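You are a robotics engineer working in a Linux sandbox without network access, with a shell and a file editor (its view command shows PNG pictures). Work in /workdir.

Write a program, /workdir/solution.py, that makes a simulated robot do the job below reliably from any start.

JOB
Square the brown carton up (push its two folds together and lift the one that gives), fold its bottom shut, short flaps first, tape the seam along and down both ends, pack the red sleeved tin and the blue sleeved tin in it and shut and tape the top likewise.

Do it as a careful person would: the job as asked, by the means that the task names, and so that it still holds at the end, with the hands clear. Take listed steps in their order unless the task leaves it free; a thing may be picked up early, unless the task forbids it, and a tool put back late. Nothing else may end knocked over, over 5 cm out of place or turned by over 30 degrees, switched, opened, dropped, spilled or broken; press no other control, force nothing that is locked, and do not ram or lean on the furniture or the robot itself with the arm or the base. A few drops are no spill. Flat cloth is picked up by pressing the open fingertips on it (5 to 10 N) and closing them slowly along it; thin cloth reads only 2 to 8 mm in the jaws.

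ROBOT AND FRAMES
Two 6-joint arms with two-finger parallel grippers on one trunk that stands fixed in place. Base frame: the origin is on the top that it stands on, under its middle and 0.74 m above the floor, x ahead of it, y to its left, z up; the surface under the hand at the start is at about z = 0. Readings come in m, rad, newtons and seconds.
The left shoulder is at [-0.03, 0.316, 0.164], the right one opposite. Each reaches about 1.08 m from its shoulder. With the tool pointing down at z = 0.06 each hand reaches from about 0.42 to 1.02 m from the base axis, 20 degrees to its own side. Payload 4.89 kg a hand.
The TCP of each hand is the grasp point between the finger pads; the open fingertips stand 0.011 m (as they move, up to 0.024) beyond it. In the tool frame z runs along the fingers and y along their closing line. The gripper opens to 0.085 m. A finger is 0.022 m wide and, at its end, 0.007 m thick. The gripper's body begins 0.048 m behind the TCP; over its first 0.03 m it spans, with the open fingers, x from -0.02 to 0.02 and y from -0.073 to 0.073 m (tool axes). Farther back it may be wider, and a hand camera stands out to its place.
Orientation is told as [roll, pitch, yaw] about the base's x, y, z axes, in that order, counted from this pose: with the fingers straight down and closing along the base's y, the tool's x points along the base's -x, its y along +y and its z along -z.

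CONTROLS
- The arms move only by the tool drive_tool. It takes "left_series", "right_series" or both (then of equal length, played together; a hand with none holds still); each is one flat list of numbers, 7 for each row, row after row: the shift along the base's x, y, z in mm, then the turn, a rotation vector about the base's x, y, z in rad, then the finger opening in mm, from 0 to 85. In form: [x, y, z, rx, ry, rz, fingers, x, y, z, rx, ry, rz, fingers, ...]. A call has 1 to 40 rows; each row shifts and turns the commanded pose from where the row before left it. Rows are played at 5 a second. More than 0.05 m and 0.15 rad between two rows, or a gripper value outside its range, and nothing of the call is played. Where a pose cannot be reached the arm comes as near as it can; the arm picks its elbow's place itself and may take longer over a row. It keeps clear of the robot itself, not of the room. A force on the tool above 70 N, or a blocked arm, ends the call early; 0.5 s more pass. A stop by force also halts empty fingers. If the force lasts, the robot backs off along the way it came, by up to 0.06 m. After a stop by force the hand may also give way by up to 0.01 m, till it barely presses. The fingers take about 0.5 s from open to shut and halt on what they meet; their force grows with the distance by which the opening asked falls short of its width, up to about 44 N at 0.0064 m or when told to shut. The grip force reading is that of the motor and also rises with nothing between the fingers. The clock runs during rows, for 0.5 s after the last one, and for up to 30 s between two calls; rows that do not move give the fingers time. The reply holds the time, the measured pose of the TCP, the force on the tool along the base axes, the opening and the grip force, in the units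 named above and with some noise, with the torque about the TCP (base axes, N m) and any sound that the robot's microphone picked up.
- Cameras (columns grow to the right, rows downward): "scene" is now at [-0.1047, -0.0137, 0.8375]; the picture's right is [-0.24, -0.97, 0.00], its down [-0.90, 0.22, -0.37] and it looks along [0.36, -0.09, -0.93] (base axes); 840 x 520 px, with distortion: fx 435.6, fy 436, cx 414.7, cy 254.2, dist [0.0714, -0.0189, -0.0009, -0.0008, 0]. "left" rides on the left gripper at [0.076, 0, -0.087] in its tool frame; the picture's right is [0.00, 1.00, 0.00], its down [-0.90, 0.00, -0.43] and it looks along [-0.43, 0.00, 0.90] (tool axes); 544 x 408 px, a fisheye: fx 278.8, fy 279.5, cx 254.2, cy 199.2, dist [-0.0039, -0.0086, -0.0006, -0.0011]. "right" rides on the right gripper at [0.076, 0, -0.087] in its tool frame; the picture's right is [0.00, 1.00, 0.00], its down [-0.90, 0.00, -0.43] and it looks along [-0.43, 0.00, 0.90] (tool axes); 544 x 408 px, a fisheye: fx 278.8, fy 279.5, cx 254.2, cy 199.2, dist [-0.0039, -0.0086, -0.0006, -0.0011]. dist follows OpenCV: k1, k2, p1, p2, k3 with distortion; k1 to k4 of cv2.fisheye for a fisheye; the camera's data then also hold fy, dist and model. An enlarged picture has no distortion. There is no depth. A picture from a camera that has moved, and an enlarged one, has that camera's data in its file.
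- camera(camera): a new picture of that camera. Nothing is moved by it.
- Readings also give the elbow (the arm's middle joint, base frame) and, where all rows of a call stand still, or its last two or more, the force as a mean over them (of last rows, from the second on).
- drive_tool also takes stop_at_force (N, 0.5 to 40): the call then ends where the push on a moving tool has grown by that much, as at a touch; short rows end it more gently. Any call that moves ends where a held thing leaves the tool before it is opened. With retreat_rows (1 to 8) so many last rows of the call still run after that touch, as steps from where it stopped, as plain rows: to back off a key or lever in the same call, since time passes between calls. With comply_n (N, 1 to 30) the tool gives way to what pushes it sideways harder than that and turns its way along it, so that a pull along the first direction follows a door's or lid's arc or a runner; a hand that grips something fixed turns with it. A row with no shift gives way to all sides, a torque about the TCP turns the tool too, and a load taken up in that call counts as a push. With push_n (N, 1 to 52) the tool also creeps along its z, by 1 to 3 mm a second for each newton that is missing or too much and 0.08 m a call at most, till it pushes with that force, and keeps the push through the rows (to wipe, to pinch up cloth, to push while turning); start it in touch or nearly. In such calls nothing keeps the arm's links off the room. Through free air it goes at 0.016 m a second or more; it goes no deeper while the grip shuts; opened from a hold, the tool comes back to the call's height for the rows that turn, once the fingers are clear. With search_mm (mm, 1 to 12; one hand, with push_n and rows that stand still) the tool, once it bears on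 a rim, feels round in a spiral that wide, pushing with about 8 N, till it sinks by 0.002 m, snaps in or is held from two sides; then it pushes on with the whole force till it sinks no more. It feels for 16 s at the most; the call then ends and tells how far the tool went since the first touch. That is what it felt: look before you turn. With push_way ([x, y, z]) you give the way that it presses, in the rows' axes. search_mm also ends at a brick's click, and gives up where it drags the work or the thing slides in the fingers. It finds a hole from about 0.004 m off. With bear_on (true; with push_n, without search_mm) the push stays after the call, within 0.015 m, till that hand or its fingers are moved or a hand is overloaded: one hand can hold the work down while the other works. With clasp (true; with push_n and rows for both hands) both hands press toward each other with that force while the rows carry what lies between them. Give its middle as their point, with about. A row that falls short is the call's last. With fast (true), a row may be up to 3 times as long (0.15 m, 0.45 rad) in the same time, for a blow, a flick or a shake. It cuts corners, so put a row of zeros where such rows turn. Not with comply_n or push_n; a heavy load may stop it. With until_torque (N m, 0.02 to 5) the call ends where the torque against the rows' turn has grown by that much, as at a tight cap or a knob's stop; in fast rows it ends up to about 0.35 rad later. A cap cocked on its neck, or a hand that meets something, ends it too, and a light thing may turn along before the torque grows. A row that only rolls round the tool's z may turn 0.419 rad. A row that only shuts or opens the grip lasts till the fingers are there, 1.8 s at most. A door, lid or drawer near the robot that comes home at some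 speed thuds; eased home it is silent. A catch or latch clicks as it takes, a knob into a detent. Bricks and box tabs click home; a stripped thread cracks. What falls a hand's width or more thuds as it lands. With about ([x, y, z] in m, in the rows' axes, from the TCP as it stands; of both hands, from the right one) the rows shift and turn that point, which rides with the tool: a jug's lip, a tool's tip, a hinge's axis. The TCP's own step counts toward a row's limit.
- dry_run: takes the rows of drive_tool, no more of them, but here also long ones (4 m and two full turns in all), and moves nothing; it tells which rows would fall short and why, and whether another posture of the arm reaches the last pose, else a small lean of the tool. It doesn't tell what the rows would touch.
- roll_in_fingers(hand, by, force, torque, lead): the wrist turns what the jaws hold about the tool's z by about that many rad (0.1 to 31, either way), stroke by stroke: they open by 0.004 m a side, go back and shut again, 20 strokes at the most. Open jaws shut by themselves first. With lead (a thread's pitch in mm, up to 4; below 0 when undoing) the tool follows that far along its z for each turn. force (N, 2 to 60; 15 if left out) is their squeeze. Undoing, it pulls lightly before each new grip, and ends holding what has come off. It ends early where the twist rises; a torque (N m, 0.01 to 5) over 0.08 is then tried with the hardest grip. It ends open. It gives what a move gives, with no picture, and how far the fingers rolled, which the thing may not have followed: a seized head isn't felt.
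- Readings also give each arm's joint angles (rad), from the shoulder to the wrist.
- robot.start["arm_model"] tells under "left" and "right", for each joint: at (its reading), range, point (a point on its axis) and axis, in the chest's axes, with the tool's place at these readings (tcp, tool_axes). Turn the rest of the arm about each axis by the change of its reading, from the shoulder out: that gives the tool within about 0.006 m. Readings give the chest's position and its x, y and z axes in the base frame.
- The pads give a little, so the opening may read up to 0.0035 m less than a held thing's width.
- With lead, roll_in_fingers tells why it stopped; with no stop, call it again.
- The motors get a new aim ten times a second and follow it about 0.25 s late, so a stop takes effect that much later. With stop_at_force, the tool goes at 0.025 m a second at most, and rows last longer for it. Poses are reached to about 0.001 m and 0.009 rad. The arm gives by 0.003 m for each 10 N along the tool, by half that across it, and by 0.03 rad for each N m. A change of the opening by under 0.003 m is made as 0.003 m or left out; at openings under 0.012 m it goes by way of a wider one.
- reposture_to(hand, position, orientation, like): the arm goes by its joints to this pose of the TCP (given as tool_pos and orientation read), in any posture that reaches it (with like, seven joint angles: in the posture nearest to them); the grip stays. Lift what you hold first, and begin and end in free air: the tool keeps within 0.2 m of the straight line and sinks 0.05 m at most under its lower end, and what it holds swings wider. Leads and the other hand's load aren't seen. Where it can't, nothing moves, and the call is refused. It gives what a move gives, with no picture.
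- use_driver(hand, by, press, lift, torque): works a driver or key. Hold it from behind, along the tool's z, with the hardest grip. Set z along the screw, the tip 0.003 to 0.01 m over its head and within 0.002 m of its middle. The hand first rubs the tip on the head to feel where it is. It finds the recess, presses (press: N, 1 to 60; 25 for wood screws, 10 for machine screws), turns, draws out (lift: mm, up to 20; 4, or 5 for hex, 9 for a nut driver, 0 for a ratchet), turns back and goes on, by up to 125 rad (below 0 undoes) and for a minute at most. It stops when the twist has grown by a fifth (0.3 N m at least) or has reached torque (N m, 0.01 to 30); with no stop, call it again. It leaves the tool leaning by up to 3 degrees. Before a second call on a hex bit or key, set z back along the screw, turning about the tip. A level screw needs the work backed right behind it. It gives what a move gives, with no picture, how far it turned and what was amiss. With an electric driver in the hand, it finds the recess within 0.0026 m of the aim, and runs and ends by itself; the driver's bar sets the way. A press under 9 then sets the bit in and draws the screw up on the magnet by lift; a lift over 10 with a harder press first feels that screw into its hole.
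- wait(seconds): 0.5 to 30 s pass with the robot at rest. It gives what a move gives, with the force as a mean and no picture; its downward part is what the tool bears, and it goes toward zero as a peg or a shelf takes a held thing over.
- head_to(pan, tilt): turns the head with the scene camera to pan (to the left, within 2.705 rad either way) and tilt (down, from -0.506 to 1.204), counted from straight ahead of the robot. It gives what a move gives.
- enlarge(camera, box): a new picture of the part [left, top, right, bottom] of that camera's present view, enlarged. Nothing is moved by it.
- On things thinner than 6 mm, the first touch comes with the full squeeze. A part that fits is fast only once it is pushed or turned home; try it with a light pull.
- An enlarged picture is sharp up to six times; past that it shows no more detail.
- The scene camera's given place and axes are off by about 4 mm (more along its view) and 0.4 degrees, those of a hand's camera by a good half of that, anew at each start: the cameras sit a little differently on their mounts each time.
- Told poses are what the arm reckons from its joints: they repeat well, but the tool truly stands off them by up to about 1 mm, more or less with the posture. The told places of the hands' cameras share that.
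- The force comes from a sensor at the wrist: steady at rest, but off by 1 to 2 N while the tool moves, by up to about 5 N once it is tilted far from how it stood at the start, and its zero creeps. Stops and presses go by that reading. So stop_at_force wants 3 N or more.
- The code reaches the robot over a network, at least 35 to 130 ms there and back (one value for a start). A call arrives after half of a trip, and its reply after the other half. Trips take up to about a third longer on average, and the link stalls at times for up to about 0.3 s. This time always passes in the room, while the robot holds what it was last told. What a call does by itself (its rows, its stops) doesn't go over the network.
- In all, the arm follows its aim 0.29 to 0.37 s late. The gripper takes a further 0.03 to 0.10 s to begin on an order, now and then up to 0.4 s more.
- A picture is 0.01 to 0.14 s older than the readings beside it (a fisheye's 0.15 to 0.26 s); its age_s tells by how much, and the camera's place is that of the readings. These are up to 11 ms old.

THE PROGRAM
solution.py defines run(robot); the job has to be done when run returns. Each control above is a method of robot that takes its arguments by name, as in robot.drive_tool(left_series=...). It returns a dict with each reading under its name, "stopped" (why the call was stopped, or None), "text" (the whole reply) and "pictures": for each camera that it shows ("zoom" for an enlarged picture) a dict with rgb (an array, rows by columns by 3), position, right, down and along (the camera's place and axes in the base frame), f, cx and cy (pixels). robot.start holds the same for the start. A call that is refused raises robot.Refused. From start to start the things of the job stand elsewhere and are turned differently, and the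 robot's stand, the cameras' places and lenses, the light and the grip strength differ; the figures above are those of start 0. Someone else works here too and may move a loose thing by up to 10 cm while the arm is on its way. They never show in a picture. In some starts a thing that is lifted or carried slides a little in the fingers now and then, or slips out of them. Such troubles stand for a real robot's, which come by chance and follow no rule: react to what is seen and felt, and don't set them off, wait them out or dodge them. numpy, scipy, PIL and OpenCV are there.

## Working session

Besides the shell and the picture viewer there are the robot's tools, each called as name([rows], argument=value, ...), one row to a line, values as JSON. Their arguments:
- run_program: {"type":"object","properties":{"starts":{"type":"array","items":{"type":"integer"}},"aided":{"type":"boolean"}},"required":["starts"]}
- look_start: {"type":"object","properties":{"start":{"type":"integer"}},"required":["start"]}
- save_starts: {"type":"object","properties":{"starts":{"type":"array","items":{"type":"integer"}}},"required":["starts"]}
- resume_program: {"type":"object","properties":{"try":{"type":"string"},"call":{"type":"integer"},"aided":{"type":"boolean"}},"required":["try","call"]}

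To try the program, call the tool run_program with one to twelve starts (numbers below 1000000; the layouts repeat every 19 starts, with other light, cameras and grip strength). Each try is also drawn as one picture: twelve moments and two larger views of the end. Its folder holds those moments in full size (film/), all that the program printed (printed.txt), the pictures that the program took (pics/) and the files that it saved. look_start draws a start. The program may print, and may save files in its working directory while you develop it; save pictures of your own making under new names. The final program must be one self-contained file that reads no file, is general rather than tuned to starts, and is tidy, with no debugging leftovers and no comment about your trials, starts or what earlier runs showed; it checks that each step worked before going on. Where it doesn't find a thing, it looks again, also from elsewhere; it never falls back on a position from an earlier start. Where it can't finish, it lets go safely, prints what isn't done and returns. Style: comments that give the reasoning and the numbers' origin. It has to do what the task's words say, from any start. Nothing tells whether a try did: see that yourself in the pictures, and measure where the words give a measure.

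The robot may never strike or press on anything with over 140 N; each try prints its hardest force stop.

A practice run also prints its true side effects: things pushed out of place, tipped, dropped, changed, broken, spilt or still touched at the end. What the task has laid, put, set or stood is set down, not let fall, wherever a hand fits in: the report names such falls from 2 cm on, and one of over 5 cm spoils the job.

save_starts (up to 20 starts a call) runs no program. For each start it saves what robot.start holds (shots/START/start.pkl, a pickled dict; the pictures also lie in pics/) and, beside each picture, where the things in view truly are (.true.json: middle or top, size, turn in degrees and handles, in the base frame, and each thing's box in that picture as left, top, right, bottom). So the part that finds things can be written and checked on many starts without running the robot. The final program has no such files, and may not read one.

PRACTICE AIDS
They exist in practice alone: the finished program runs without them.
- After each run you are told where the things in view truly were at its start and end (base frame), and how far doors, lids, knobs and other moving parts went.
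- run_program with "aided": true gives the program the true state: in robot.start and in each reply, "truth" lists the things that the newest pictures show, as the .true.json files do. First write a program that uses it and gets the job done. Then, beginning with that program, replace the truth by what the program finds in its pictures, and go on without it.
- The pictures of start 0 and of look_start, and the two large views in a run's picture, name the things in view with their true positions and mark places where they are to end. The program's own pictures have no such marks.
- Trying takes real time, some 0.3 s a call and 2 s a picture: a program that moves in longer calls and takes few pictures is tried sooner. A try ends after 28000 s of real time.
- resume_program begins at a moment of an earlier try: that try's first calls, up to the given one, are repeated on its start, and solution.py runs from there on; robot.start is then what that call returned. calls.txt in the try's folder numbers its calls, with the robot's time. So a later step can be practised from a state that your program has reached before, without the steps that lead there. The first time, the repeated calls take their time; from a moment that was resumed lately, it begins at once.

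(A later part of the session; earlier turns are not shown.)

```bash
cd /workdir; sed -n 1,400p src/e_job.py
```

```text
# ------------------------------------------------------------------------------------------ plans

def tin_grip(lean, camera, at=0):
    """The tool in a tin's frame: across it, the fingertips 18 mm down its sides, leant along it."""
    return pose([at, 0, 2 * TIN[2] + 0.002], leaning(X, lean, camera * X))


def gun_grip(lean, camera, at):
    """The tool in the gun's frame: across the handle, leant towards the nose."""
    return pose([at, HANDLE_LINE, 0.032], leaning(X, lean, camera * X))


# The gun's handle lies too near the right arm's base for an upright hand, so that hand leans over the
# roll, the farther back the more it leans. For taping the left hand comes from behind the handle.
FETCH_GRIPS = [gun_grip(lean, camera, at) for lean, at in ((22, -0.054), (30, -0.058), (12, -0.05), (0, -0.045), (40, -0.07))
               for camera in (1, -1)]
TAPING_GRIPS = [gun_grip(lean, 1, -0.05) for lean in (-44,)]
PACKING_GRIPS = [tin_grip(10 * end, end, -0.015 * end) for end in (1, -1)]   # one grip, from either end
TIN_GRIPS = [tin_grip(lean, camera) for lean in (0, 15, -15, 30, -30) for camera in (1, -1)]
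JAWS = {"gun": 0.05, **{name: OPEN for name in TINS}}   # the opening with which the hand comes
APPROACH = 0.08   # a grip is lined up from this far back, where the hand's camera sees the thing whole

LEG = 0.05        # how far the tape goes down each end wall, as the leaflet draws it
START_TILT, END_TILT, CUT_TILT = 5, 50, 36


def reaching(place, grip):
    """The tool lined up before a grip, at it, and lifted."""
    return [drawn_back(place @ grip, APPROACH), place @ grip, raised(place @ grip, 0.05)]


def gun_pose(along, height, tilt):
    """In the box's ground frame, the gun with its roller's middle there, its handle tilted ahead of upright."""
    nose, roll_side = -Z * cos(tilt) - X * sin(tilt), Z * sin(tilt) - X * cos(tilt)
    return placed(ROLLER, np.array([along, 0, height]), np.column_stack([nose, roll_side, np.cross(nose, roll_side)]))


def taping_outline(box, grip):
    """The tool's main poses in taping: five while a hand holds ahead of it, then five with that hand behind."""
    top = box.top()
    wall, over = OUTER[0] + ROLLER_RADIUS, top + ROLLER_RADIUS
    return [box.ground() @ gun_pose(*where) @ grip for where in (
        (-wall - 0.03, top - LEG, START_TILT), (-wall, top - LEG, START_TILT), (-wall, top - 0.03, START_TILT),
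        (-wall, over, START_TILT), (-0.07, over, START_TILT + 5), (0.06, over, 40), (wall, over, END_TILT),
        (wall, top - LEG, END_TILT), (wall, top - LEG, CUT_TILT), (wall + 0.03, top - LEG, CUT_TILT))]


def fold_edge(flat, lean, side, along, height):
    """A half open hand beside a fold, touching it with the fingertips' inner edges only.

    Flat finger faces would pinch both layers of card and lock the fold.
    """
    rotation = leaning(side * X, lean, side * X)
    return flat @ touching(np.array([along, 0, height]), rotation, 0.05, -side * X)


def fixed_fold_hand(flat, gap, height=0.004, lean=10):
    return fold_edge(flat, lean, -1, FIXED_FOLD - gap, height)


def giving_fold_hand(flat, angle, gap, lift):
    """The hand at the fold that gives, when the narrow wall under it stands at this angle."""
    return fold_edge(flat, 15, 1, INNER[0] + 2 * INNER[1] * cos(angle) + gap, CARD + 2 * INNER[1] * sin(angle) + lift)


def lying_box(flat):
    return Box(flat @ pose(0 * Z, turn(X, -90)))


def flap_hand(ground, hinge, outward, rotation, angle, radius=0.055):
    """Shut fingertips on the outside of a flap that is folded in by this angle."""
    push = -outward * cos(angle) - Z * sin(angle)
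    point = hinge + (Z * cos(angle) - outward * sin(angle)) * radius - push * CARD
    return ground @ touching(point, rotation, SHUT, push)


def least_room(*moves):
    return min(move.room for move in moves)


def is_at(place, site):
    """Near enough for the moves that were planned for a site to have room still."""
    return (apart(place, site) < np.array([0.008, 0.06])).all()


def upside_down(site, shut=()):
    return Box(site @ pose(0 * Z, turn(X, 180)), shut)


def swept(*moves):
    """All balls of the arms and of what they move, along these moves."""
    return np.vstack([part.reshape(-1, 4) for move in moves for part in (move.balls, move.moved)])


class Planner:
    """Chooses places on the table and the hands' moves. Nothing here moves the robot."""

    def __init__(self, cell):
        self.cell = cell
        self.left, self.right = cell.arms

    @contextmanager
    def supposing(self, without=(), **blocks):
        """For a while, reckon with these blocks too, and without those named."""
        kept = self.cell.blocks
        self.cell.blocks = {name: part for name, part in {**kept, **blocks}.items() if name not in without}
        try:
            yield
        finally:
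            self.cell.blocks = kept

    def floor_room(self, frames, balls, skip=()):
        """For each pose, the least room of these balls, laid out from it."""
        return self.cell.room_at(laid_out(frames, balls), skip).min(-1)

    def moving(self, move, frames, balls, name):
        """Count the room of the thing that a move takes through these poses toward the move's room."""
        move.moved, move.room = laid_out(frames, balls), min(move.room, self.floor_room(frames, balls, [name]).min())
        if move.room <= 0:
            raise Trouble(f"no room to move the {name}")

    @staticmethod
    def best(candidates, moves_of, what, count=25):
        """The first candidate whose moves have room enough, else the roomiest of the first so many; and its moves."""
        found = []
        for candidate in candidates[:count]:
            with suppress(Trouble):
                found.append((candidate, moves_of(candidate)))
                if least_room(*found[-1][1]) > ENOUGH:
                    break
        if not found:
            raise Trouble(f"no room {what}")
        return max(found, key=lambda result: least_room(*result[1]))

    # ---- places

    def carrying(self, arms, name, place, grips, spots):
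        """The move that takes a loose thing to one of the spots, earlier ones by preference."""
        def moves():
            return [Move(reaching(place, grip) + reaching(spot, grip), spot) for spot in spots for grip in grips]

        arm = max(arms, key=lambda arm: self.cell.merit(self.cell.rate(arm, moves(), JAWS[name], work=name)).max(initial=-1))
        return self.cell.choose(arm, moves(), JAWS[name], work=name)

    def parking(self, name, spots, grips, reserved):
        """Those spots for a loose thing from which the left hand can take it, the best first, and their rooms.

        The thing had better be clear of the `reserved` balls, though the arms may find other moves.
        """
        balls = GUN_BALLS if name == "gun" else TIN_BALLS
        room = self.floor_room(spots, balls, [name])
        spots, room = spots[room > 0.008], room[room > 0.008]
        clear = (map_value(map_of(reserved), apply(spots, balls[:, :3])) - balls[:, 3]).min(-1) + 0.01
        merit = np.minimum(room, PLENTY) + np.minimum(clear, PLENTY) - np.linspace(0, 0.006, len(spots))
        order = np.argsort(-merit)[:1000]
        moves = [Move(reaching(spot, grip)) for spot in spots[order] for grip in grips]
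        handy = self.cell.rate(self.left, moves, JAWS[name], work=name).reshape(-1, len(grips)).max(1)
        ranks = [k for k in np.argsort(-merit[order] - 2 * np.minimum(handy, PLENTY)) if handy[k] > 0.004]
        return spots[order][ranks], np.minimum(handy, np.minimum(room, clear)[order])[ranks]

    def tin_spots(self, name, place, site, reserved):
        """Where a tin can wait until it is packed; none if it can stay."""
        spots = [on_table(*spot) for spot in product(sweep(-0.04, 0.56, 0.012), sweep(-0.2, 0.35, 0.012), (0, 45, 90, 135))]
        spots.sort(key=lambda spot: norm(spot[:3, 3] - place[:3, 3]))
        with self.supposing(without=["carton"], box=Box(site, (-1,)).solid()):
            if any(self.parking(name, place[None], PACKING_GRIPS, reserved)[1] > ENOUGH):
                return []
            spots = self.parking(name, np.array(spots), PACKING_GRIPS, reserved)[0]
        if not len(spots):
            raise Trouble(f"no free spot for the {name}")
        return [spot @ on_table(0, 0, yaw) for spot in spots[:12] for yaw in (0, 180)]

    def handing_over(self, site, grip, home, reserved):
        """The right hand's move that lays the gun where the left hand can take it by its taping grip."""
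        spots = np.array([on_table(*spot) for spot in product(sweep(0.18, 0.44, 0.02), sweep(-0.6, -0.2, 0.02), range(105, 300, 15))])
        with self.supposing(box=upside_down(site).roofed()):
            spots, rooms = self.parking("gun", spots, [grip], reserved)
            spots, rooms = spots[rooms > 0][:150], rooms[rooms > 0][:150]
            moves = [Move(reaching(home, fetch) + reaching(spot, fetch), spot) for spot in spots for fetch in FETCH_GRIPS]
            rooms = np.minimum(self.cell.rate(self.right, moves, JAWS["gun"], work="gun"), np.repeat(rooms, len(FETCH_GRIPS)))
        if not (rooms > 0).any():
            raise Trouble("no spot to pass the gun from hand to hand")
        move = moves[self.cell.merit(rooms).argmax()]
        move.room, move.moved = rooms[moves.index(move)], laid_out(move.way, GUN_BALLS)
        return move

    def taping_site(self, gun):
        """Where the box is to stand, the left hand's grip on the gun, and all moves made there.

        The seam has to lie about diagonal, so that the left arm has the gun at its own side.
        """
        sites = np.array([on_table(*site) for site in product(sweep(0.26, 0.365, 0.015), sweep(-0.2, 0.01, 0.015), (45, 35, 55))])
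        free = self.floor_room(sites, footprint(-0.125, 0.125, OUTER[1]))
        sites, free, candidates = sites[free > 0.01], free[free > 0.01], []
        for grip in TAPING_GRIPS:
            moves = [Move(taping_outline(upside_down(site), grip) + taping_outline(Box(site, (-1,)), grip)) for site in sites]
            with self.supposing(without=["gun"]):
                room = np.minimum(self.cell.rate(self.left, moves, HANDLE_WIDTH, load_of("gun", grip)), free)
            candidates += [(min(room, PLENTY) - 0.03 * norm((table_place(site) - [0.29, 0, 45]) * [1, 0.7, 0.003]), site, grip)
                           for site, room in zip(sites, room) if room > 0]

        def moves_of(candidate):
            site, grip = candidate
            boxes = upside_down(site), Box(site, (-1,))
            with self.supposing(without=["gun"]):
                moves = [move for box in boxes for move in (*self.taping(box, grip), *self.short_folding(box), *self.long_folding(box))]
                moves += [self.packing(boxes[1], corner) for corner in (1, -1)]
            return moves + [self.handing_over(site, grip, gun, swept(*moves))]

        return self.best([candidate[1:] for candidate in sorted(candidates, key=lambda candidate: -candidate[0])], moves_of, "to tape the box")

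    def turning_site(self, site, grip, gun, reserved):
        """Where the box is to be turned over and which way round; the moves from the taping site and back, and last the gun's to its spot."""
        places = [on_table(*place) for place in product(sweep(0.21, 0.33, 0.03), sweep(-0.2, 0.04, 0.04), (25, 5))]
        places = sorted(np.array(places)[self.floor_room(places, footprint(-0.14, 0.14, OUTER[1])) > 0.015], key=lambda place: apart(place, site)[0])

        def moves_of(candidate):
            place, sense = candidate
            with self.supposing(without=["gun"]):
                first = self.rolling(upside_down(place, (-1,)), Y, sense)
                second = self.rolling(Box(first[0].way, (-1,)), Y, sense)
                moves = [*first, *second, *self.shifting(upside_down(site, (-1,)), place), self.steering(Box(second[0].way, (-1,)), site)]
            return moves + [self.handing_over(site, grip, gun, np.vstack([reserved, swept(*moves)]))]

        return self.best(list(product([site, *places], (1, -1))), moves_of, "to turn the box over", 100)

    def squaring_site(self, flat, taping_site):
        """Where the flat carton is to lie and how far it is to slide as it opens, and the moves up to the taping site."""
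        sites = [on_table(*site) for site in product(sweep(0.18, 0.33, 0.015), sweep(-0.24, 0.14, 0.02), (-90, -83, -76, -68, -60, -100))]
        free = self.floor_room(sites, footprint(FIXED_FOLD - 0.02, GIVING_FOLD + 0.02, FLAT_HALF_WIDTH), ["mounts"]) > 0.015
        candidates = list(product([flat, *np.array(sites)[free]], (0, 0.04, -0.04, 0.08, -0.08, -0.12)))
        pairs = [self.squaring(*candidate) for candidate in candidates]
        room = np.min([self.cell.rate(arm, [pair[k] for pair in pairs], 0.05) for k, arm in enumerate(self.cell.arms)], 0)
        ends = np.array([site @ pose(X * slide) for site, slide in candidates])
        room = np.minimum(room, self.floor_room(ends, footprint(FIXED_FOLD - 0.04, INNER[0], FLAT_HALF_WIDTH), ["mounts"]))
        # Best of all it stays where it is, and ends near the taping site.
        cost = [0.3 * norm(end[:3, 3] - taping_site[:3, 3]) + 0.1 * abs(slide) + 0.04 * (site is not flat)
                + 0.1 * norm(site[:3, 3] - flat[:3, 3]) for end, (site, slide) in zip(ends, candidates)]
        order = np.argsort(cost - 6 * np.minimum(room, 0.015))

        def moves_of(k):
            rolls = self.standing_up(lying_box(ends[k]), taping_site)
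            self.cell.choose_pair(pairs[k][:1], 0.05, pairs[k][1:], 0.05, "carton")
            pairs[k][0].moved = laid_out([blend(flat, candidates[k][0], share) for share in (0.5, 1)] + [ends[k]], CARTON_POINTS)
            return [*pairs[k], *rolls, self.steering(Box(rolls[0].way), taping_site)]

        chosen, moves = self.best(order[room[order] > 0], moves_of, "to square the carton", 100)
        return candidates[chosen], moves

    # ---- moves

    def squaring(self, flat, slide):
        """The outlines of both hands' moves in squaring, the carton sliding lengthwise between them."""
        slid = flat @ pose(X * slide)
        fixed = Move([fixed_fold_hand(flat, 0.012, 0.06), fixed_fold_hand(flat, 0.012),
                      fixed_fold_hand(slid, 0.003, 0.0095, 25), fixed_fold_hand(slid, 0.03, 0.05, 25)])
        giving = Move([giving_fold_hand(flat, 2, 0.012, 0.05), giving_fold_hand(flat, 2, 0.012, 0),
                       *[giving_fold_hand(slid, angle, 0, 0) for angle in (65, 90, 135)]])
        return fixed, giving

    def dragging(self, flat, site):
        """One hand's move that slides the flat carton under two fingertips."""
        start, goal = table_place(flat), table_place(site)
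        goal[2] = start[2] + wrapped(goal[2] - start[2])
        corners = find_path(lambda places: self.floor_room([on_table(*place) for place in places], CARTON_POINTS, ["carton", "mounts"]),
                            start, goal, np.array([0.05, 0.05, 15]), 0.01)
        last = goal - corners[-2]   # the carton lags behind the soft fingertips by 4 mm and 5 degrees
        corners[-1] = goal + [*0.004 * unit(last[:2] + 1e-9), np.clip(last[2], -5, 5)]
        way = [on_table(*place) for a, b in zip(corners, corners[1:]) for place in np.linspace(a, b, 5)]

        def moves():
            holds = [touching(np.array([at, 0, 0.011]), leaning(X, lean, camera * X), OPEN, -Z)
                     for at in (0.04, 0, 0.09) for lean in (0, -15, 15, -30, 30) for camera in (1, -1)]
            return [Move([raised(flat @ hold, 0.06), *[place @ hold for place in way], raised(way[-1] @ hold, 0.06)]) for hold in holds]

        arm = max(self.cell.arms, key=lambda arm: self.cell.merit(self.cell.rate(arm, moves(), OPEN, work="carton")).max())
        return self.cell.choose(arm, moves(), OPEN, work="carton")

    def rolling(self, box, axis, sense, shift=(0, 0, 0)):
        """Both hands' moves that roll the clasped box a quarter turn about its own x or y axis.

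        One hand's two fingertips turn it, the other's shut tips are the pivot. `sense` is 1, -1, or 0
        for no roll; meanwhile the box goes over the table by `shift` (x, y, yaw).
        """
        # A box that is only shifted can be taken higher up, by steeper hands.
        middle, cones = (box.frame[:3, 3], (56, 48, 64)) if sense else (box.frame[:3, 3] + Z * 0.025, (64, 72, 78))
        half, about = OUTER @ axis, box.frame[:3, :3] @ axis
        leftward = about * np.sign(about[1])
        # The box is lifted 12 mm, turned with its lowest corner at that height, and set down.
        shares = np.array([0, *sweep(0, 1, 1 / 12), 1])
        unrolled = shifted(box.frame, shares[:, None] * shift)
        frames = np.array([frame @ pose(0 * Z, turn(axis, 90 * sense * share)) for frame, share in zip(unrolled, shares)])
        frames[:, 2, 3] += np.pad(np.full(13, 0.012), 1) - [box.lowest(frame) for frame in frames]
        unrolled[:, 2, 3] = frames[:, 2, 3]

        def clasping(outward, cone, swing, opening):
            rotation = axes(-outward * cos(cone) - turn(leftward, swing) @ Z * sin(cone), outward)
            tool = touching(middle + outward * (half - 0.002), rotation, opening, -outward)   # 2 mm each make 5 N
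            steps = (frames if opening else unrolled) @ inverse(box.frame)
            near, far = ([raised(step @ pose(outward * gap) @ tool, lift) for step in steps[[0, -1]]] for gap, lift in ((0.02, 0), (0.04, 0.02)))
            return Move([far[0], near[0], *steps @ tool, near[1], far[1]], frames[-1])

        pairs = []
        for turner in self.cell.arms:
            choices = []
            for arm, outward in ((self.left, leftward), (self.right, -leftward)):
                if arm is turner:   # it swings through a quarter turn, so it starts 45 degrees back
                    opening, swings = 0.06, np.array([0, 15, -15, 30, -30]) - 45 * sense * np.sign(about[1])
                else:
                    opening, swings = SHUT, (0, 25, -25, 50, -50)
                choices += [[clasping(outward, cone, swing, opening) for cone in cones for swing in swings], opening]
            with self.supposing(box=box.solid()), suppress(Trouble):
                pairs.append(self.cell.choose_pair(*choices, "box"))
        if not pairs:
            raise Trouble("the arms have no room to roll the box")
        pair = pairs[self.cell.merit(np.array([least_room(*pair) for pair in pairs])).argmax()]
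        self.moving(pair[0], frames, box.points(), "box")
        return pair

    def standing_up(self, box, site):
        return self.rolling(box, X, -1, (*(site[:2, 3] - box.frame[:2, 3]) / 2, 0))

    def shifting(self, box, site):
        return self.rolling(box, Y, 0, table_place(site) - table_place(box.ground()))

    def steering(self, box, site):
        """The left hand's move that slides the standing box to a site, holding it by an upright long flap."""
        ground, rim, moves = box.ground(), box.top() - CARD + FLAP, []
        way = [blend(ground, site, share) for share in sweep(0, 1, 0.25)]
        for side, lean, camera in product((1, -1), (0, 15, -15, 30, -30), (1, -1)):
            poses = [place @ pose([0, side * (INNER[1] + CARD / 2), rim - 0.012], leaning(X, lean, camera * X)) for place in way]
            moves.append(Move([drawn_back(poses[0], 0.06), *poses, drawn_back(poses[-1], 0.06)]))
        move = self.cell.choose(self.left, moves, 0.04, work="box")
        self.moving(move, way, footprint(-OUTER[0], OUTER[0], OUTER[1]), "box")
        return move

    def short_folding(self, box):
        """Both hands' moves that fold a short flap each, so that their pushes cancel."""
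        ground, top = box.ground(), box.top()

        def moves(outward):
            hinge, found = outward * INNER[0] + Z * (top - 2 * CARD), []
            for lean, aside, camera in product((20, 10, 30), (0, 10, -10), (1, -1)):
                rotation = turn(X, aside) @ leaning(outward, lean, camera * outward)
                poses = [flap_hand(ground, hinge, outward, rotation, angle) for angle in (-20, *sweep(0, 120, 10), 90, 50)]
                found.append(Move([raised(poses[0], 0.05), *poses, raised(poses[-1], 0.06)]))
            return found

        with self.supposing(box=box.body(*[([0, side * INNER[1], top], [INNER[0], CARD, FLAP]) for side in (1, -1)])):
            return self.cell.choose_pair(moves(X), SHUT, moves(-X), SHUT, "box")

    def long_folding(self, box):
        """The moves that turn one long flap by its corner, hold the short ones down meanwhile, and shut each long one."""
        ground, top = box.ground(), box.top()

        def shutting(outward):
            hinge, found = outward * INNER[1] + Z * (top - CARD), []
            for lean, aside, camera in product((35, 25, 45), (0, 20, -20), (outward, -outward, X, -X)):
                rotation = turn(Y, aside) @ leaning(outward, lean, camera)
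                poses = [flap_hand(ground, hinge, outward, rotation, angle) for angle in (-20, *sweep(-5, 93, 10), 60, 30)]
                found.append(Move([pose(ground[:3, :3] @ outward * 0.03 + Z * 0.03) @ poses[0], *poses, raised(poses[-1], 0.06)]))
            return found

        hinge, pinches = ground @ pose([0, INNER[1], top - CARD]), []
        for lean, camera in product((62, 55, 70), (1, -1)):   # leant that far, the gripper's links stay beyond the box's end
            grip = pose([INNER[0] - 0.012, CARD / 2, 0.05], leaning(X, lean, camera * X))
            poses = [hinge @ pose(0 * Z, turn(X, angle)) @ grip for angle in (*sweep(0, 48, 8), 32, 18)]
            pinches.append(Move([drawn_back(poses[0], 0.06), *poses, drawn_back(poses[-1], 0.06)]))
        holds = [ground @ touching(np.array([0, -0.03, top - 2 * CARD]), leaning(-Y, lean, camera * Y), OPEN, -Z)
                 for lean, camera in product((0, 5), (-1, 1))]
        with self.supposing(box=box.body(*[([0, side * INNER[1], top], [INNER[0], CARD, FLAP]) for side in (1, -1)])):
            pinch, hold = self.cell.choose_pair(pinches, 0.03, [Move([raised(hold, 0.11), hold]) for hold in holds], OPEN, "box")
        with self.supposing(box=box.body()):
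            right = self.cell.choose(self.right, shutting(-Y), SHUT, work="box", beside=pinch.balls[-4:])
            return pinch, hold, right, self.cell.choose(self.left, shutting(Y), SHUT, work="box", beside=right.balls[-4:])

    def taping(self, box, grip):
        """The outline of the left hand's move with the gun, and the right hand's holds ahead of it and behind it."""
        def holds(places, yaws):
            """The open hand across the seam, a fingertip on each long flap."""
            tools = [box.ground() @ touching(np.array([at, 0, box.top()]), turn(Z, yaw) @ leaning(X, lean, camera * X), 0.065, -Z)
                     for at, yaw, lean, camera in product(places, yaws, (40, 25, 55, 10), (1, -1))]
            return [Move([raised(tool, 0.07), tool]) for tool in tools]

        with self.supposing(without=["gun"], box=box.body()):
            taper = self.cell.choose(self.left, [Move(taping_outline(box, grip))], HANDLE_WIDTH, load_of("gun", grip), "box")
            ahead = self.cell.choose(self.right, holds((0.05, 0.07, 0.03), (-20, -35, 0, -50)), 0.065, work="box", beside=taper.balls[:5])
            behind = self.cell.choose(self.right, holds((-0.075, -0.06), (180, 165, 195, 150, 210)), 0.065, work="box", beside=taper.balls[5:])
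        return taper, ahead, behind

    def packing(self, box, corner):
        """The left hand's move that lays a tin lengthwise in one of two opposite corners, and then pushes it to the wall.

        The knuckles are nearly as wide as the box, so the hand goes in along its middle and then swings
        about them. Two fingers do not fit beside two tins, so the tins lie staggered and are held near
        their outer ends.
        """
        ground = box.ground() @ on_table(0, 0, 90 + 90 * corner)
        tool, rim = pose(Z * 2 * CARD) @ PACKING_GRIPS[0], box.top() - CARD + FLAP
        knuckles = drawn_back(tool, 0.095)[:3, 3]
```

```bash
cd /workdir; sed -n 400,760p src/e_job.py
```

```text
        knuckles = drawn_back(tool, 0.095)[:3, 3]
        poses = [ground @ pose([-out, 0, height]) @ placed(knuckles, knuckles, turn(X, swing)) @ tool for out, swing, height in (
            (0.02, 0, rim + 0.02), (0.02, 0, 0.05), (0.035, 9, 0.046), (0.035, 9, 0.003), (0.02, -11, 0.046), (0.02, -11, 0.002), (0.02, 5.5, 0.002))]
        with self.supposing(box=box.walls()):
            return self.cell.choose(self.left, [Move(poses)], 2 * TIN[1], work="box")


# -------------------------------------------------------------------------------------------- job

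TRIES = 3


class Job:
    """The steps of the job, and where the things are believed to be."""

    def __init__(self, robot):
        self.cell = Cell(robot)
        self.eyes, self.plan = Eyes(self.cell), Planner(self.cell)
        self.left, self.right = self.cell.arms
        self.places = {}   # of the loose things on the table
        self.box = self.squaring_site = self.taping_site = self.turning_site = self.reserved = None
        self.taping_grip = self.gun_spot = self.gun_home = None

    # ---- loose things

    def set_place(self, name, place):
        self.places[name] = place
        self.cell.blocks[name] = blocks_of(name, place)

    def forget(self, name):
        del self.places[name], self.cell.blocks[name]

    def set_box(self, box):
        self.box = box
        self.cell.blocks["box"] = box.solid()

    def survey(self):
        for name, place in self.eyes.survey().items():
            self.set_place(name, place)

    def pick(self, arm, name, grips, spot=None):
        """Take up a loose thing by the best of the grips with which it can also be set down on `spot`."""
        cell = self.cell
        width, opening = HANDLE_WIDTH if name == "gun" else 2 * TIN[1], JAWS[name]
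        for _ in range(2 * TRIES):
            place = self.places[name]
            moves = [Move(reaching(place, grip) + ([] if spot is None else reaching(spot, grip)), grip) for grip in grips]
            move = cell.choose(arm, moves, opening, work=name)
            cell.begin(move)
            seen = self.eyes.loose_thing(name, self.places, arm)
            self.set_place(name, seen)
            if (apart(seen, place) > np.array([0.025, 0.25])).any():
                continue   # it has been moved: line up anew
            above, tool, lifted = reaching(seen, move.way)
            cell.drive({arm: [above, drawn_back(tool, 0.05)]})
            cell.drive({arm: [tool]}, 0.006, guard=12)
            cell.grip(arm, SHUT)
            if abs(arm.width - width) < 0.007:
                self.forget(name)
                arm.load = load_of(name, move.way)
                cell.drive({arm: [lifted]}, 0.015)
                return move.way, seen
            cell.grip(arm, opening)
            cell.drive({arm: [above]})
        raise Trouble(f"could not grip the {name}")

    def put(self, arm, name, grip, place):
        """Set a held thing down on the table and let go."""
        cell, (above, tool, lifted) = self.cell, reaching(place, grip)
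        cell.travel(arm, lifted)
        cell.drive({arm: [raised(tool, 0.02)]}, 0.02)
        cell.drive({arm: [tool]}, 0.004, guard=25)
        cell.grip(arm, 0.05 if name == "gun" else arm.width + 0.016)
        arm.load = NO_LOAD
        self.set_place(name, place)
        cell.drive({arm: [above]}, 0.025)

    def carry(self, arms, name, grips, spots):
        """Take a loose thing to one of the spots; return where it was."""
        move = self.plan.carrying(arms, name, self.places[name], grips, spots)
        grip, place = self.pick(move.arm, name, grips, move.way)
        self.put(move.arm, name, grip, move.way)
        return place

    # ---- making room

    def choose_sites(self):
        """Decide where each step is done. The tins are left out of that: they will make way."""
        plan = self.plan
        with plan.supposing(without=["carton", *TINS]):
            (self.taping_site, self.taping_grip), taping = plan.taping_site(self.places["gun"])
            self.turning_site, turning = plan.turning_site(self.taping_site, self.taping_grip, self.places["gun"], swept(*taping[:-1]))
            self.squaring_site, squaring = plan.squaring_site(self.places["carton"], self.taping_site)
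        self.gun_spot, self.reserved = turning[-1].way, swept(*taping[:-1], *turning, *squaring)

    def park_tins(self):
        """Move each tin that is in the way, or that the left hand cannot take as it has to for packing."""
        for name in sorted(TINS, key=lambda name: -self.places[name][0, 3]):
            spots = self.plan.tin_spots(name, self.places[name], self.taping_site, self.reserved)
            if spots:
                self.carry(self.cell.arms, name, TIN_GRIPS, spots)

    def drag_carton(self):
        """Slide the flat carton to the squaring site."""
        cell, site = self.cell, self.squaring_site[0]
        for _ in range(TRIES + 1):
            if is_at(self.places["carton"], site):
                return
            move = self.plan.dragging(self.places["carton"], site)
            arm, poses = move.arm, move.poses
            cell.begin(move)
            unloaded = arm.force
            cell.drive({arm: [raised(poses[1], 0.002)]}, 0.015)
            cell.press(arm, -Z, 10, 0.0003, unloaded)
            sunk = arm.aim[2, 3] - poses[1][2, 3]
            cell.drive({arm: [raised(tool, sunk) for tool in poses[1:-1]]}, 0.012, 0.05)
            cell.drive({arm: poses[-1:]}, 0.02)
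            self.set_place("carton", site)
            self.set_place("carton", self.eyes.flat_carton(site))
        raise Trouble("could not slide the carton to a free place")

    # ---- squaring and turning

    def square(self):
        """Push the folds together, lift the one that gives, and fold it past square so that it stays."""
        cell, left, right, flat, slide = self.cell, self.left, self.right, self.places["carton"], self.squaring_site[1]
        slid = flat @ pose(X * slide)

        def arc(frame, first, last, gap, lift):
            return [giving_fold_hand(frame, angle, gap, lift) for angle in sweep(first, last, 5)]

        fixed, giving = self.plan.squaring(flat, slide)
        with self.plan.supposing(without=["carton"]):
            pair = cell.choose_pair([fixed], 0.05, [giving], 0.05, "carton")
        cell.begin(*pair)
        cell.drive({left: [fixed_fold_hand(flat, 0.012)], right: arc(flat, 2, 2, 0.012, 0.002)}, 0.008, guard=15)
        cell.drive({left: [fixed_fold_hand(flat, -0.003)], right: arc(flat, 2, 2, -0.003, 0.002)}, 0.002)   # about 12 N
        cell.drive({right: arc(flat, 2, 10, -0.003, 0.002)}, 0.003)
        cell.drive({right: arc(flat, 15, 60, -0.002, 0.001)}, 0.01)
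        cell.drive({left: [fixed_fold_hand(slid, -0.002)], right: arc(slid, 60, 60, -0.002, 0.001)}, 0.008)
        # The left fingers lean out of the rising wall's way; then the right ones, which now sit in the
        # notch of their fold, hold the box down alone.
        cell.drive({left: [fixed_fold_hand(slid, 0.003, 0.0095, 25)], right: arc(slid, 65, 90, 0, -0.001)}, 0.012)
        cell.drive({right: arc(slid, 90, 90, 0, -0.005)}, 0.002)
        cell.drive({left: [fixed_fold_hand(slid, 0.015, 0.012, 25), fixed.poses[-1]]}, 0.015)
        self.forget("carton")
        self.set_box(lying_box(slid))
        cell.fold_back(left)
        # The creases spring back by about 45 degrees, less the longer they are held.
        cell.drive({right: [giving_fold_hand(slid, angle, 0, -0.004 * (135 - angle) / 45) for angle in sweep(95, 135, 5)]}, 0.01)
        cell.wait(5)
        cell.drive({right: arc(slid, 130, 80, 0, 0.001) + arc(slid, 80, 80, 0.02, 0.04)}, 0.012)
        self.look_at_box()

    def look_at_box(self):
        self.cell.fold_back(*self.cell.arms)
        self.set_box(self.eyes.box(self.box))

    def roll(self, pair):
        """Clasp the box, roll or shift it and set it down."""
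        self.cell.begin(*pair)
        for first, last, step in ((1, 2, 0.02), (2, 3, 0.003), (3, -3, 0.015), (-3, -2, 0.003), (-2, -1, 0.005), (-1, None, 0.02)):
            self.cell.play(pair, first, last, step)
        self.set_box(Box(pair[0].way, self.box.shut))
        self.look_at_box()

    def stand_bottom_up(self):
        self.roll(self.plan.standing_up(self.box, self.taping_site))

    def turn_over(self):
        site, sense = self.turning_site
        if not is_at(self.box.ground(), site):
            self.roll(self.plan.shifting(self.box, site))
        sense *= np.sign(self.box.frame[:3, 0] @ site[:3, 0])
        for _ in range(2):
            self.roll(self.plan.rolling(self.box, Y, sense))

    def steer(self):
        """Slide the standing box to the taping site."""
        cell, site = self.cell, self.taping_site
        for _ in range(TRIES):
            if is_at(self.box.ground(), site):
                return
            move = self.plan.steering(self.box, site)
            cell.begin(move)
            cell.play([move], 1, 2, 0.008, guard=6)
            cell.grip(self.left, 0.012)
            cell.grip(self.left, SHUT)
            cell.play([move], 2, -1, 0.01, 0.06)
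            cell.grip(self.left, 0.03)
            cell.play([move], -1, None, 0.02)
            self.set_box(Box(site @ inverse(self.box.ground()) @ self.box.frame, self.box.shut))
            self.look_at_box()
        raise Trouble("could not slide the box to the taping site")

    # ---- flaps

    def fold_short_flaps(self):
        """Fold the short flaps well past flat; they spring back to about 70 degrees."""
        cell, pair = self.cell, self.plan.short_folding(self.box)
        cell.begin(*pair)
        cell.play(pair, 1, 2, 0.008, guard=6)
        cell.play(pair, 2, -3, 0.006)
        cell.wait(2)
        cell.play(pair, -3, None, 0.015)

    def fold_long_flaps(self):
        """Fold the long flaps over the short ones; they spring back to about 50 degrees.

        A long flap would jam on the edge of a short one that stands up, so the right hand holds both
        short flaps down until a long one covers them. Its crease takes more force than the table's
        friction holds, so the left hand pinches that flap and turns it, which also keeps the box in place.
        """
        cell, left, right = self.cell, self.left, self.right
        pinch, hold, first, second = self.plan.long_folding(self.box)
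        cell.begin(pinch, hold)
        cell.play([pinch], 1, 2, 0.008, guard=6)
        cell.grip(left, 0.012)
        cell.grip(left, SHUT)
        cell.drive({right: [raised(hold.poses[1], 0.045)]}, 0.02)
        cell.play([hold], 1, 2, 0.005, guard=15)
        cell.play([pinch], 2, -3, 0.006, 0.07)
        cell.play([hold], 0, 1, 0.02)
        for move in first, second:
            cell.begin(move, staying=cell.other(move.arm))
            unloaded = move.arm.force
            cell.play([move], 1, 2, 0.02)
            cell.play([move], 2, -3, 0.005, guard=15)
            cell.press(move.arm, -Z, 10, 0.0003, unloaded)
            if move is first:
                cell.play([pinch], -3, -1, 0.006, 0.07)
                cell.grip(left, 0.02)
                cell.play([pinch], -1, None, 0.015)
        cell.play([first, second], -3, None, 0.015)
        cell.blocks["box"] = self.box.roofed()

    # ---- tape

    def fetch_gun(self):
        """The right hand lays the gun where the left one can take it."""
        self.gun_home = self.carry([self.right], "gun", FETCH_GRIPS, [self.gun_spot])

    def return_gun(self):
        """Lay the gun back, as near to where it lay as the right arm has room."""
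        steps = sorted(product((0, 0.015, -0.015), (0, 0.015, -0.015), (0, 10, -10)), key=np.count_nonzero)
        self.carry([self.right], "gun", FETCH_GRIPS, shifted(self.gun_home, np.array(steps)))

    def tape(self):
        """One strip up the near end wall, along the seam and down the far end wall, cut there."""
        cell, left, right, top, grip = self.cell, self.left, self.right, self.box.top(), self.taping_grip
        ground, (_, ahead, behind) = self.box.ground(), self.plan.taping(self.box, grip)
        wall, over = OUTER[0] + ROLLER_RADIUS, top + ROLLER_RADIUS
        self.pick(left, "gun", [grip])

        def tool(along, height, tilt, push=0 * Z):
            """The tool pose for the roller there, advanced by as much as arm and grip give under `push`."""
            gun = ground @ gun_pose(along, height, tilt)
            lever, push = apply(gun, ROLLER) - apply(gun, grip[:3, 3]), ground[:3, :3] @ push
            return pose(0.0003 * push + 0.04 * np.cross(np.cross(lever, push), lever)) @ gun @ grip

        def roller():
            return apply(inverse(ground) @ left.tool @ inverse(grip), ROLLER)

        def stroke(way, *stations):
            """Roll through stations (along, height, tilt, force), pressing that way; return the aim's last offset."""
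            offset, direction = np.eye(4), ground[:3, :3] @ way
            for *where, force in stations:
                goal = tool(*where, force * way)
                cell.drive({left: [offset @ goal]}, 0.005, settle=True)
                cell.press(left, direction, force, (goal - tool(*where))[:3, 3] @ direction / force, unloaded)
                offset = pose((left.aim - goal)[:3, 3])
            return offset

        def hold_down(move):
            cell.begin(move, staying=left)
            free = right.force
            cell.drive({right: [raised(move.poses[1], -0.004)]}, 0.008, settle=True)
            cell.press(right, -Z, 16, 0.0003, free)

        cell.travel(left, tool(-wall - 0.03, top - LEG - 0.002, START_TILT))
        hold_down(ahead)
        unloaded = left.force
        # The tape takes from 3 N on. The grip bears 0.9 N m, which sets the forces that go with each tilt.
        stroke(X, *[(-wall, top - depth, START_TILT, 5.7) for depth in (LEG + 0.002, 0.03, 0.006)])
        ground = ground @ pose(X * (roller()[0] + wall - 0.002))   # where the wall was felt; the pads gave 2 mm
        cell.drive({left: [tool(-wall + 0.009, over + 0.004, START_TILT), tool(-0.095, over + 0.004, START_TILT)]}, 0.003)
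        offset = stroke(-Z, (-0.095, over, START_TILT, 11), (-0.07, over, START_TILT + 5, 11))
        grip = pose(-X * offset[2, 3]) @ grip   # the hand sits that much nearer the nose than it meant to
        cell.play([ahead], 0, 1, 0.02)
        cell.fold_back(right)
        offset = stroke(-Z, (-0.05, over, 16, 11), (-0.02, over, 24, 10), (0.02, over, 32, 9), (0.06, over, 40, 8))
        cell.blocks["box"] = self.box.body()
        hold_down(behind)
        # Pushed down on the edge, the roller would wedge there and shove the box, so it goes round it free.
        cell.drive({left: [offset @ tool(0.098, over, END_TILT, -7 * Z), tool(wall - 0.007, over - 0.003, END_TILT),
                           tool(wall + 0.001, over - 0.009, END_TILT), tool(wall + 0.002, top - 0.012, END_TILT)]}, 0.004)
        offset = stroke(-X, *[(wall, top - depth, END_TILT, 5.5) for depth in (0.012, 0.03, LEG)])
        for tilt in sweep(46, CUT_TILT, 2):   # standing the gun up brings its blade to the tape
            cell.heard = ""
            cell.drive({left: [offset @ tool(wall, top - LEG, tilt, -4.7 * X)]}, 0.005, 0.03)
            if "snap" in cell.heard:
                break
        cell.drive({left: [tool(wall + 0.03, top - LEG, tilt)]}, 0.008)
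        cell.play([behind], 0, 1, 0.02)
        self.set_box(Box(self.box.frame, self.box.shut + (round(self.box.frame[2, 2]),)))
        self.put(left, "gun", grip, self.gun_spot)
        self.look_at_box()

    # ---- packing

    def pack(self, name, corner):
        """Lay a tin lengthwise in one half of the box."""
        cell, left, move = self.cell, self.left, self.plan.packing(self.box, corner)
        above, inside, aside, down, *shove = move.poses
        self.pick(left, name, PACKING_GRIPS)
        cell.travel(left, above)
        cell.drive({left: [inside, aside]}, 0.008, 0.05, guard=8)
        cell.drive({left: [down]}, 0.005, guard=12)
        cell.grip(left, left.width + 0.008)
        left.load = NO_LOAD
        cell.drive({left: [aside]}, 0.015)
        if name == TINS[0]:   # only with this one against the wall is there room for the fingers round the other
            cell.grip(left, SHUT)
            cell.drive({left: shove}, 0.008, 0.04, guard=10)
        cell.drive({left: [inside, above]}, 0.015, 0.08)
        self.look_at_box()

    # ---- the whole

    def steps(self):
        return [("find the things", self.survey), ("plan", self.choose_sites), ("clear a place", self.park_tins),
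                ("slide the carton there", self.drag_carton), ("square the carton", self.square),
                ("stand it bottom up", self.stand_bottom_up), ("steer", self.steer), ("fetch the gun", self.fetch_gun),
                ("short flaps", self.fold_short_flaps), ("long flaps", self.fold_long_flaps), ("tape the bottom", self.tape),
                ("turn the box over", self.turn_over), ("steer", self.steer), ("pack the red tin", lambda: self.pack("red tin", 1)),
                ("pack the blue tin", lambda: self.pack("blue tin", -1)), ("steer", self.steer),
                ("short flaps", self.fold_short_flaps), ("long flaps", self.fold_long_flaps), ("tape the top", self.tape),
                ("put the gun back", self.return_gun)]


def run(robot):
    job = Job(robot)
    for what, step in job.steps():
        print("step:", what)
        step()
```

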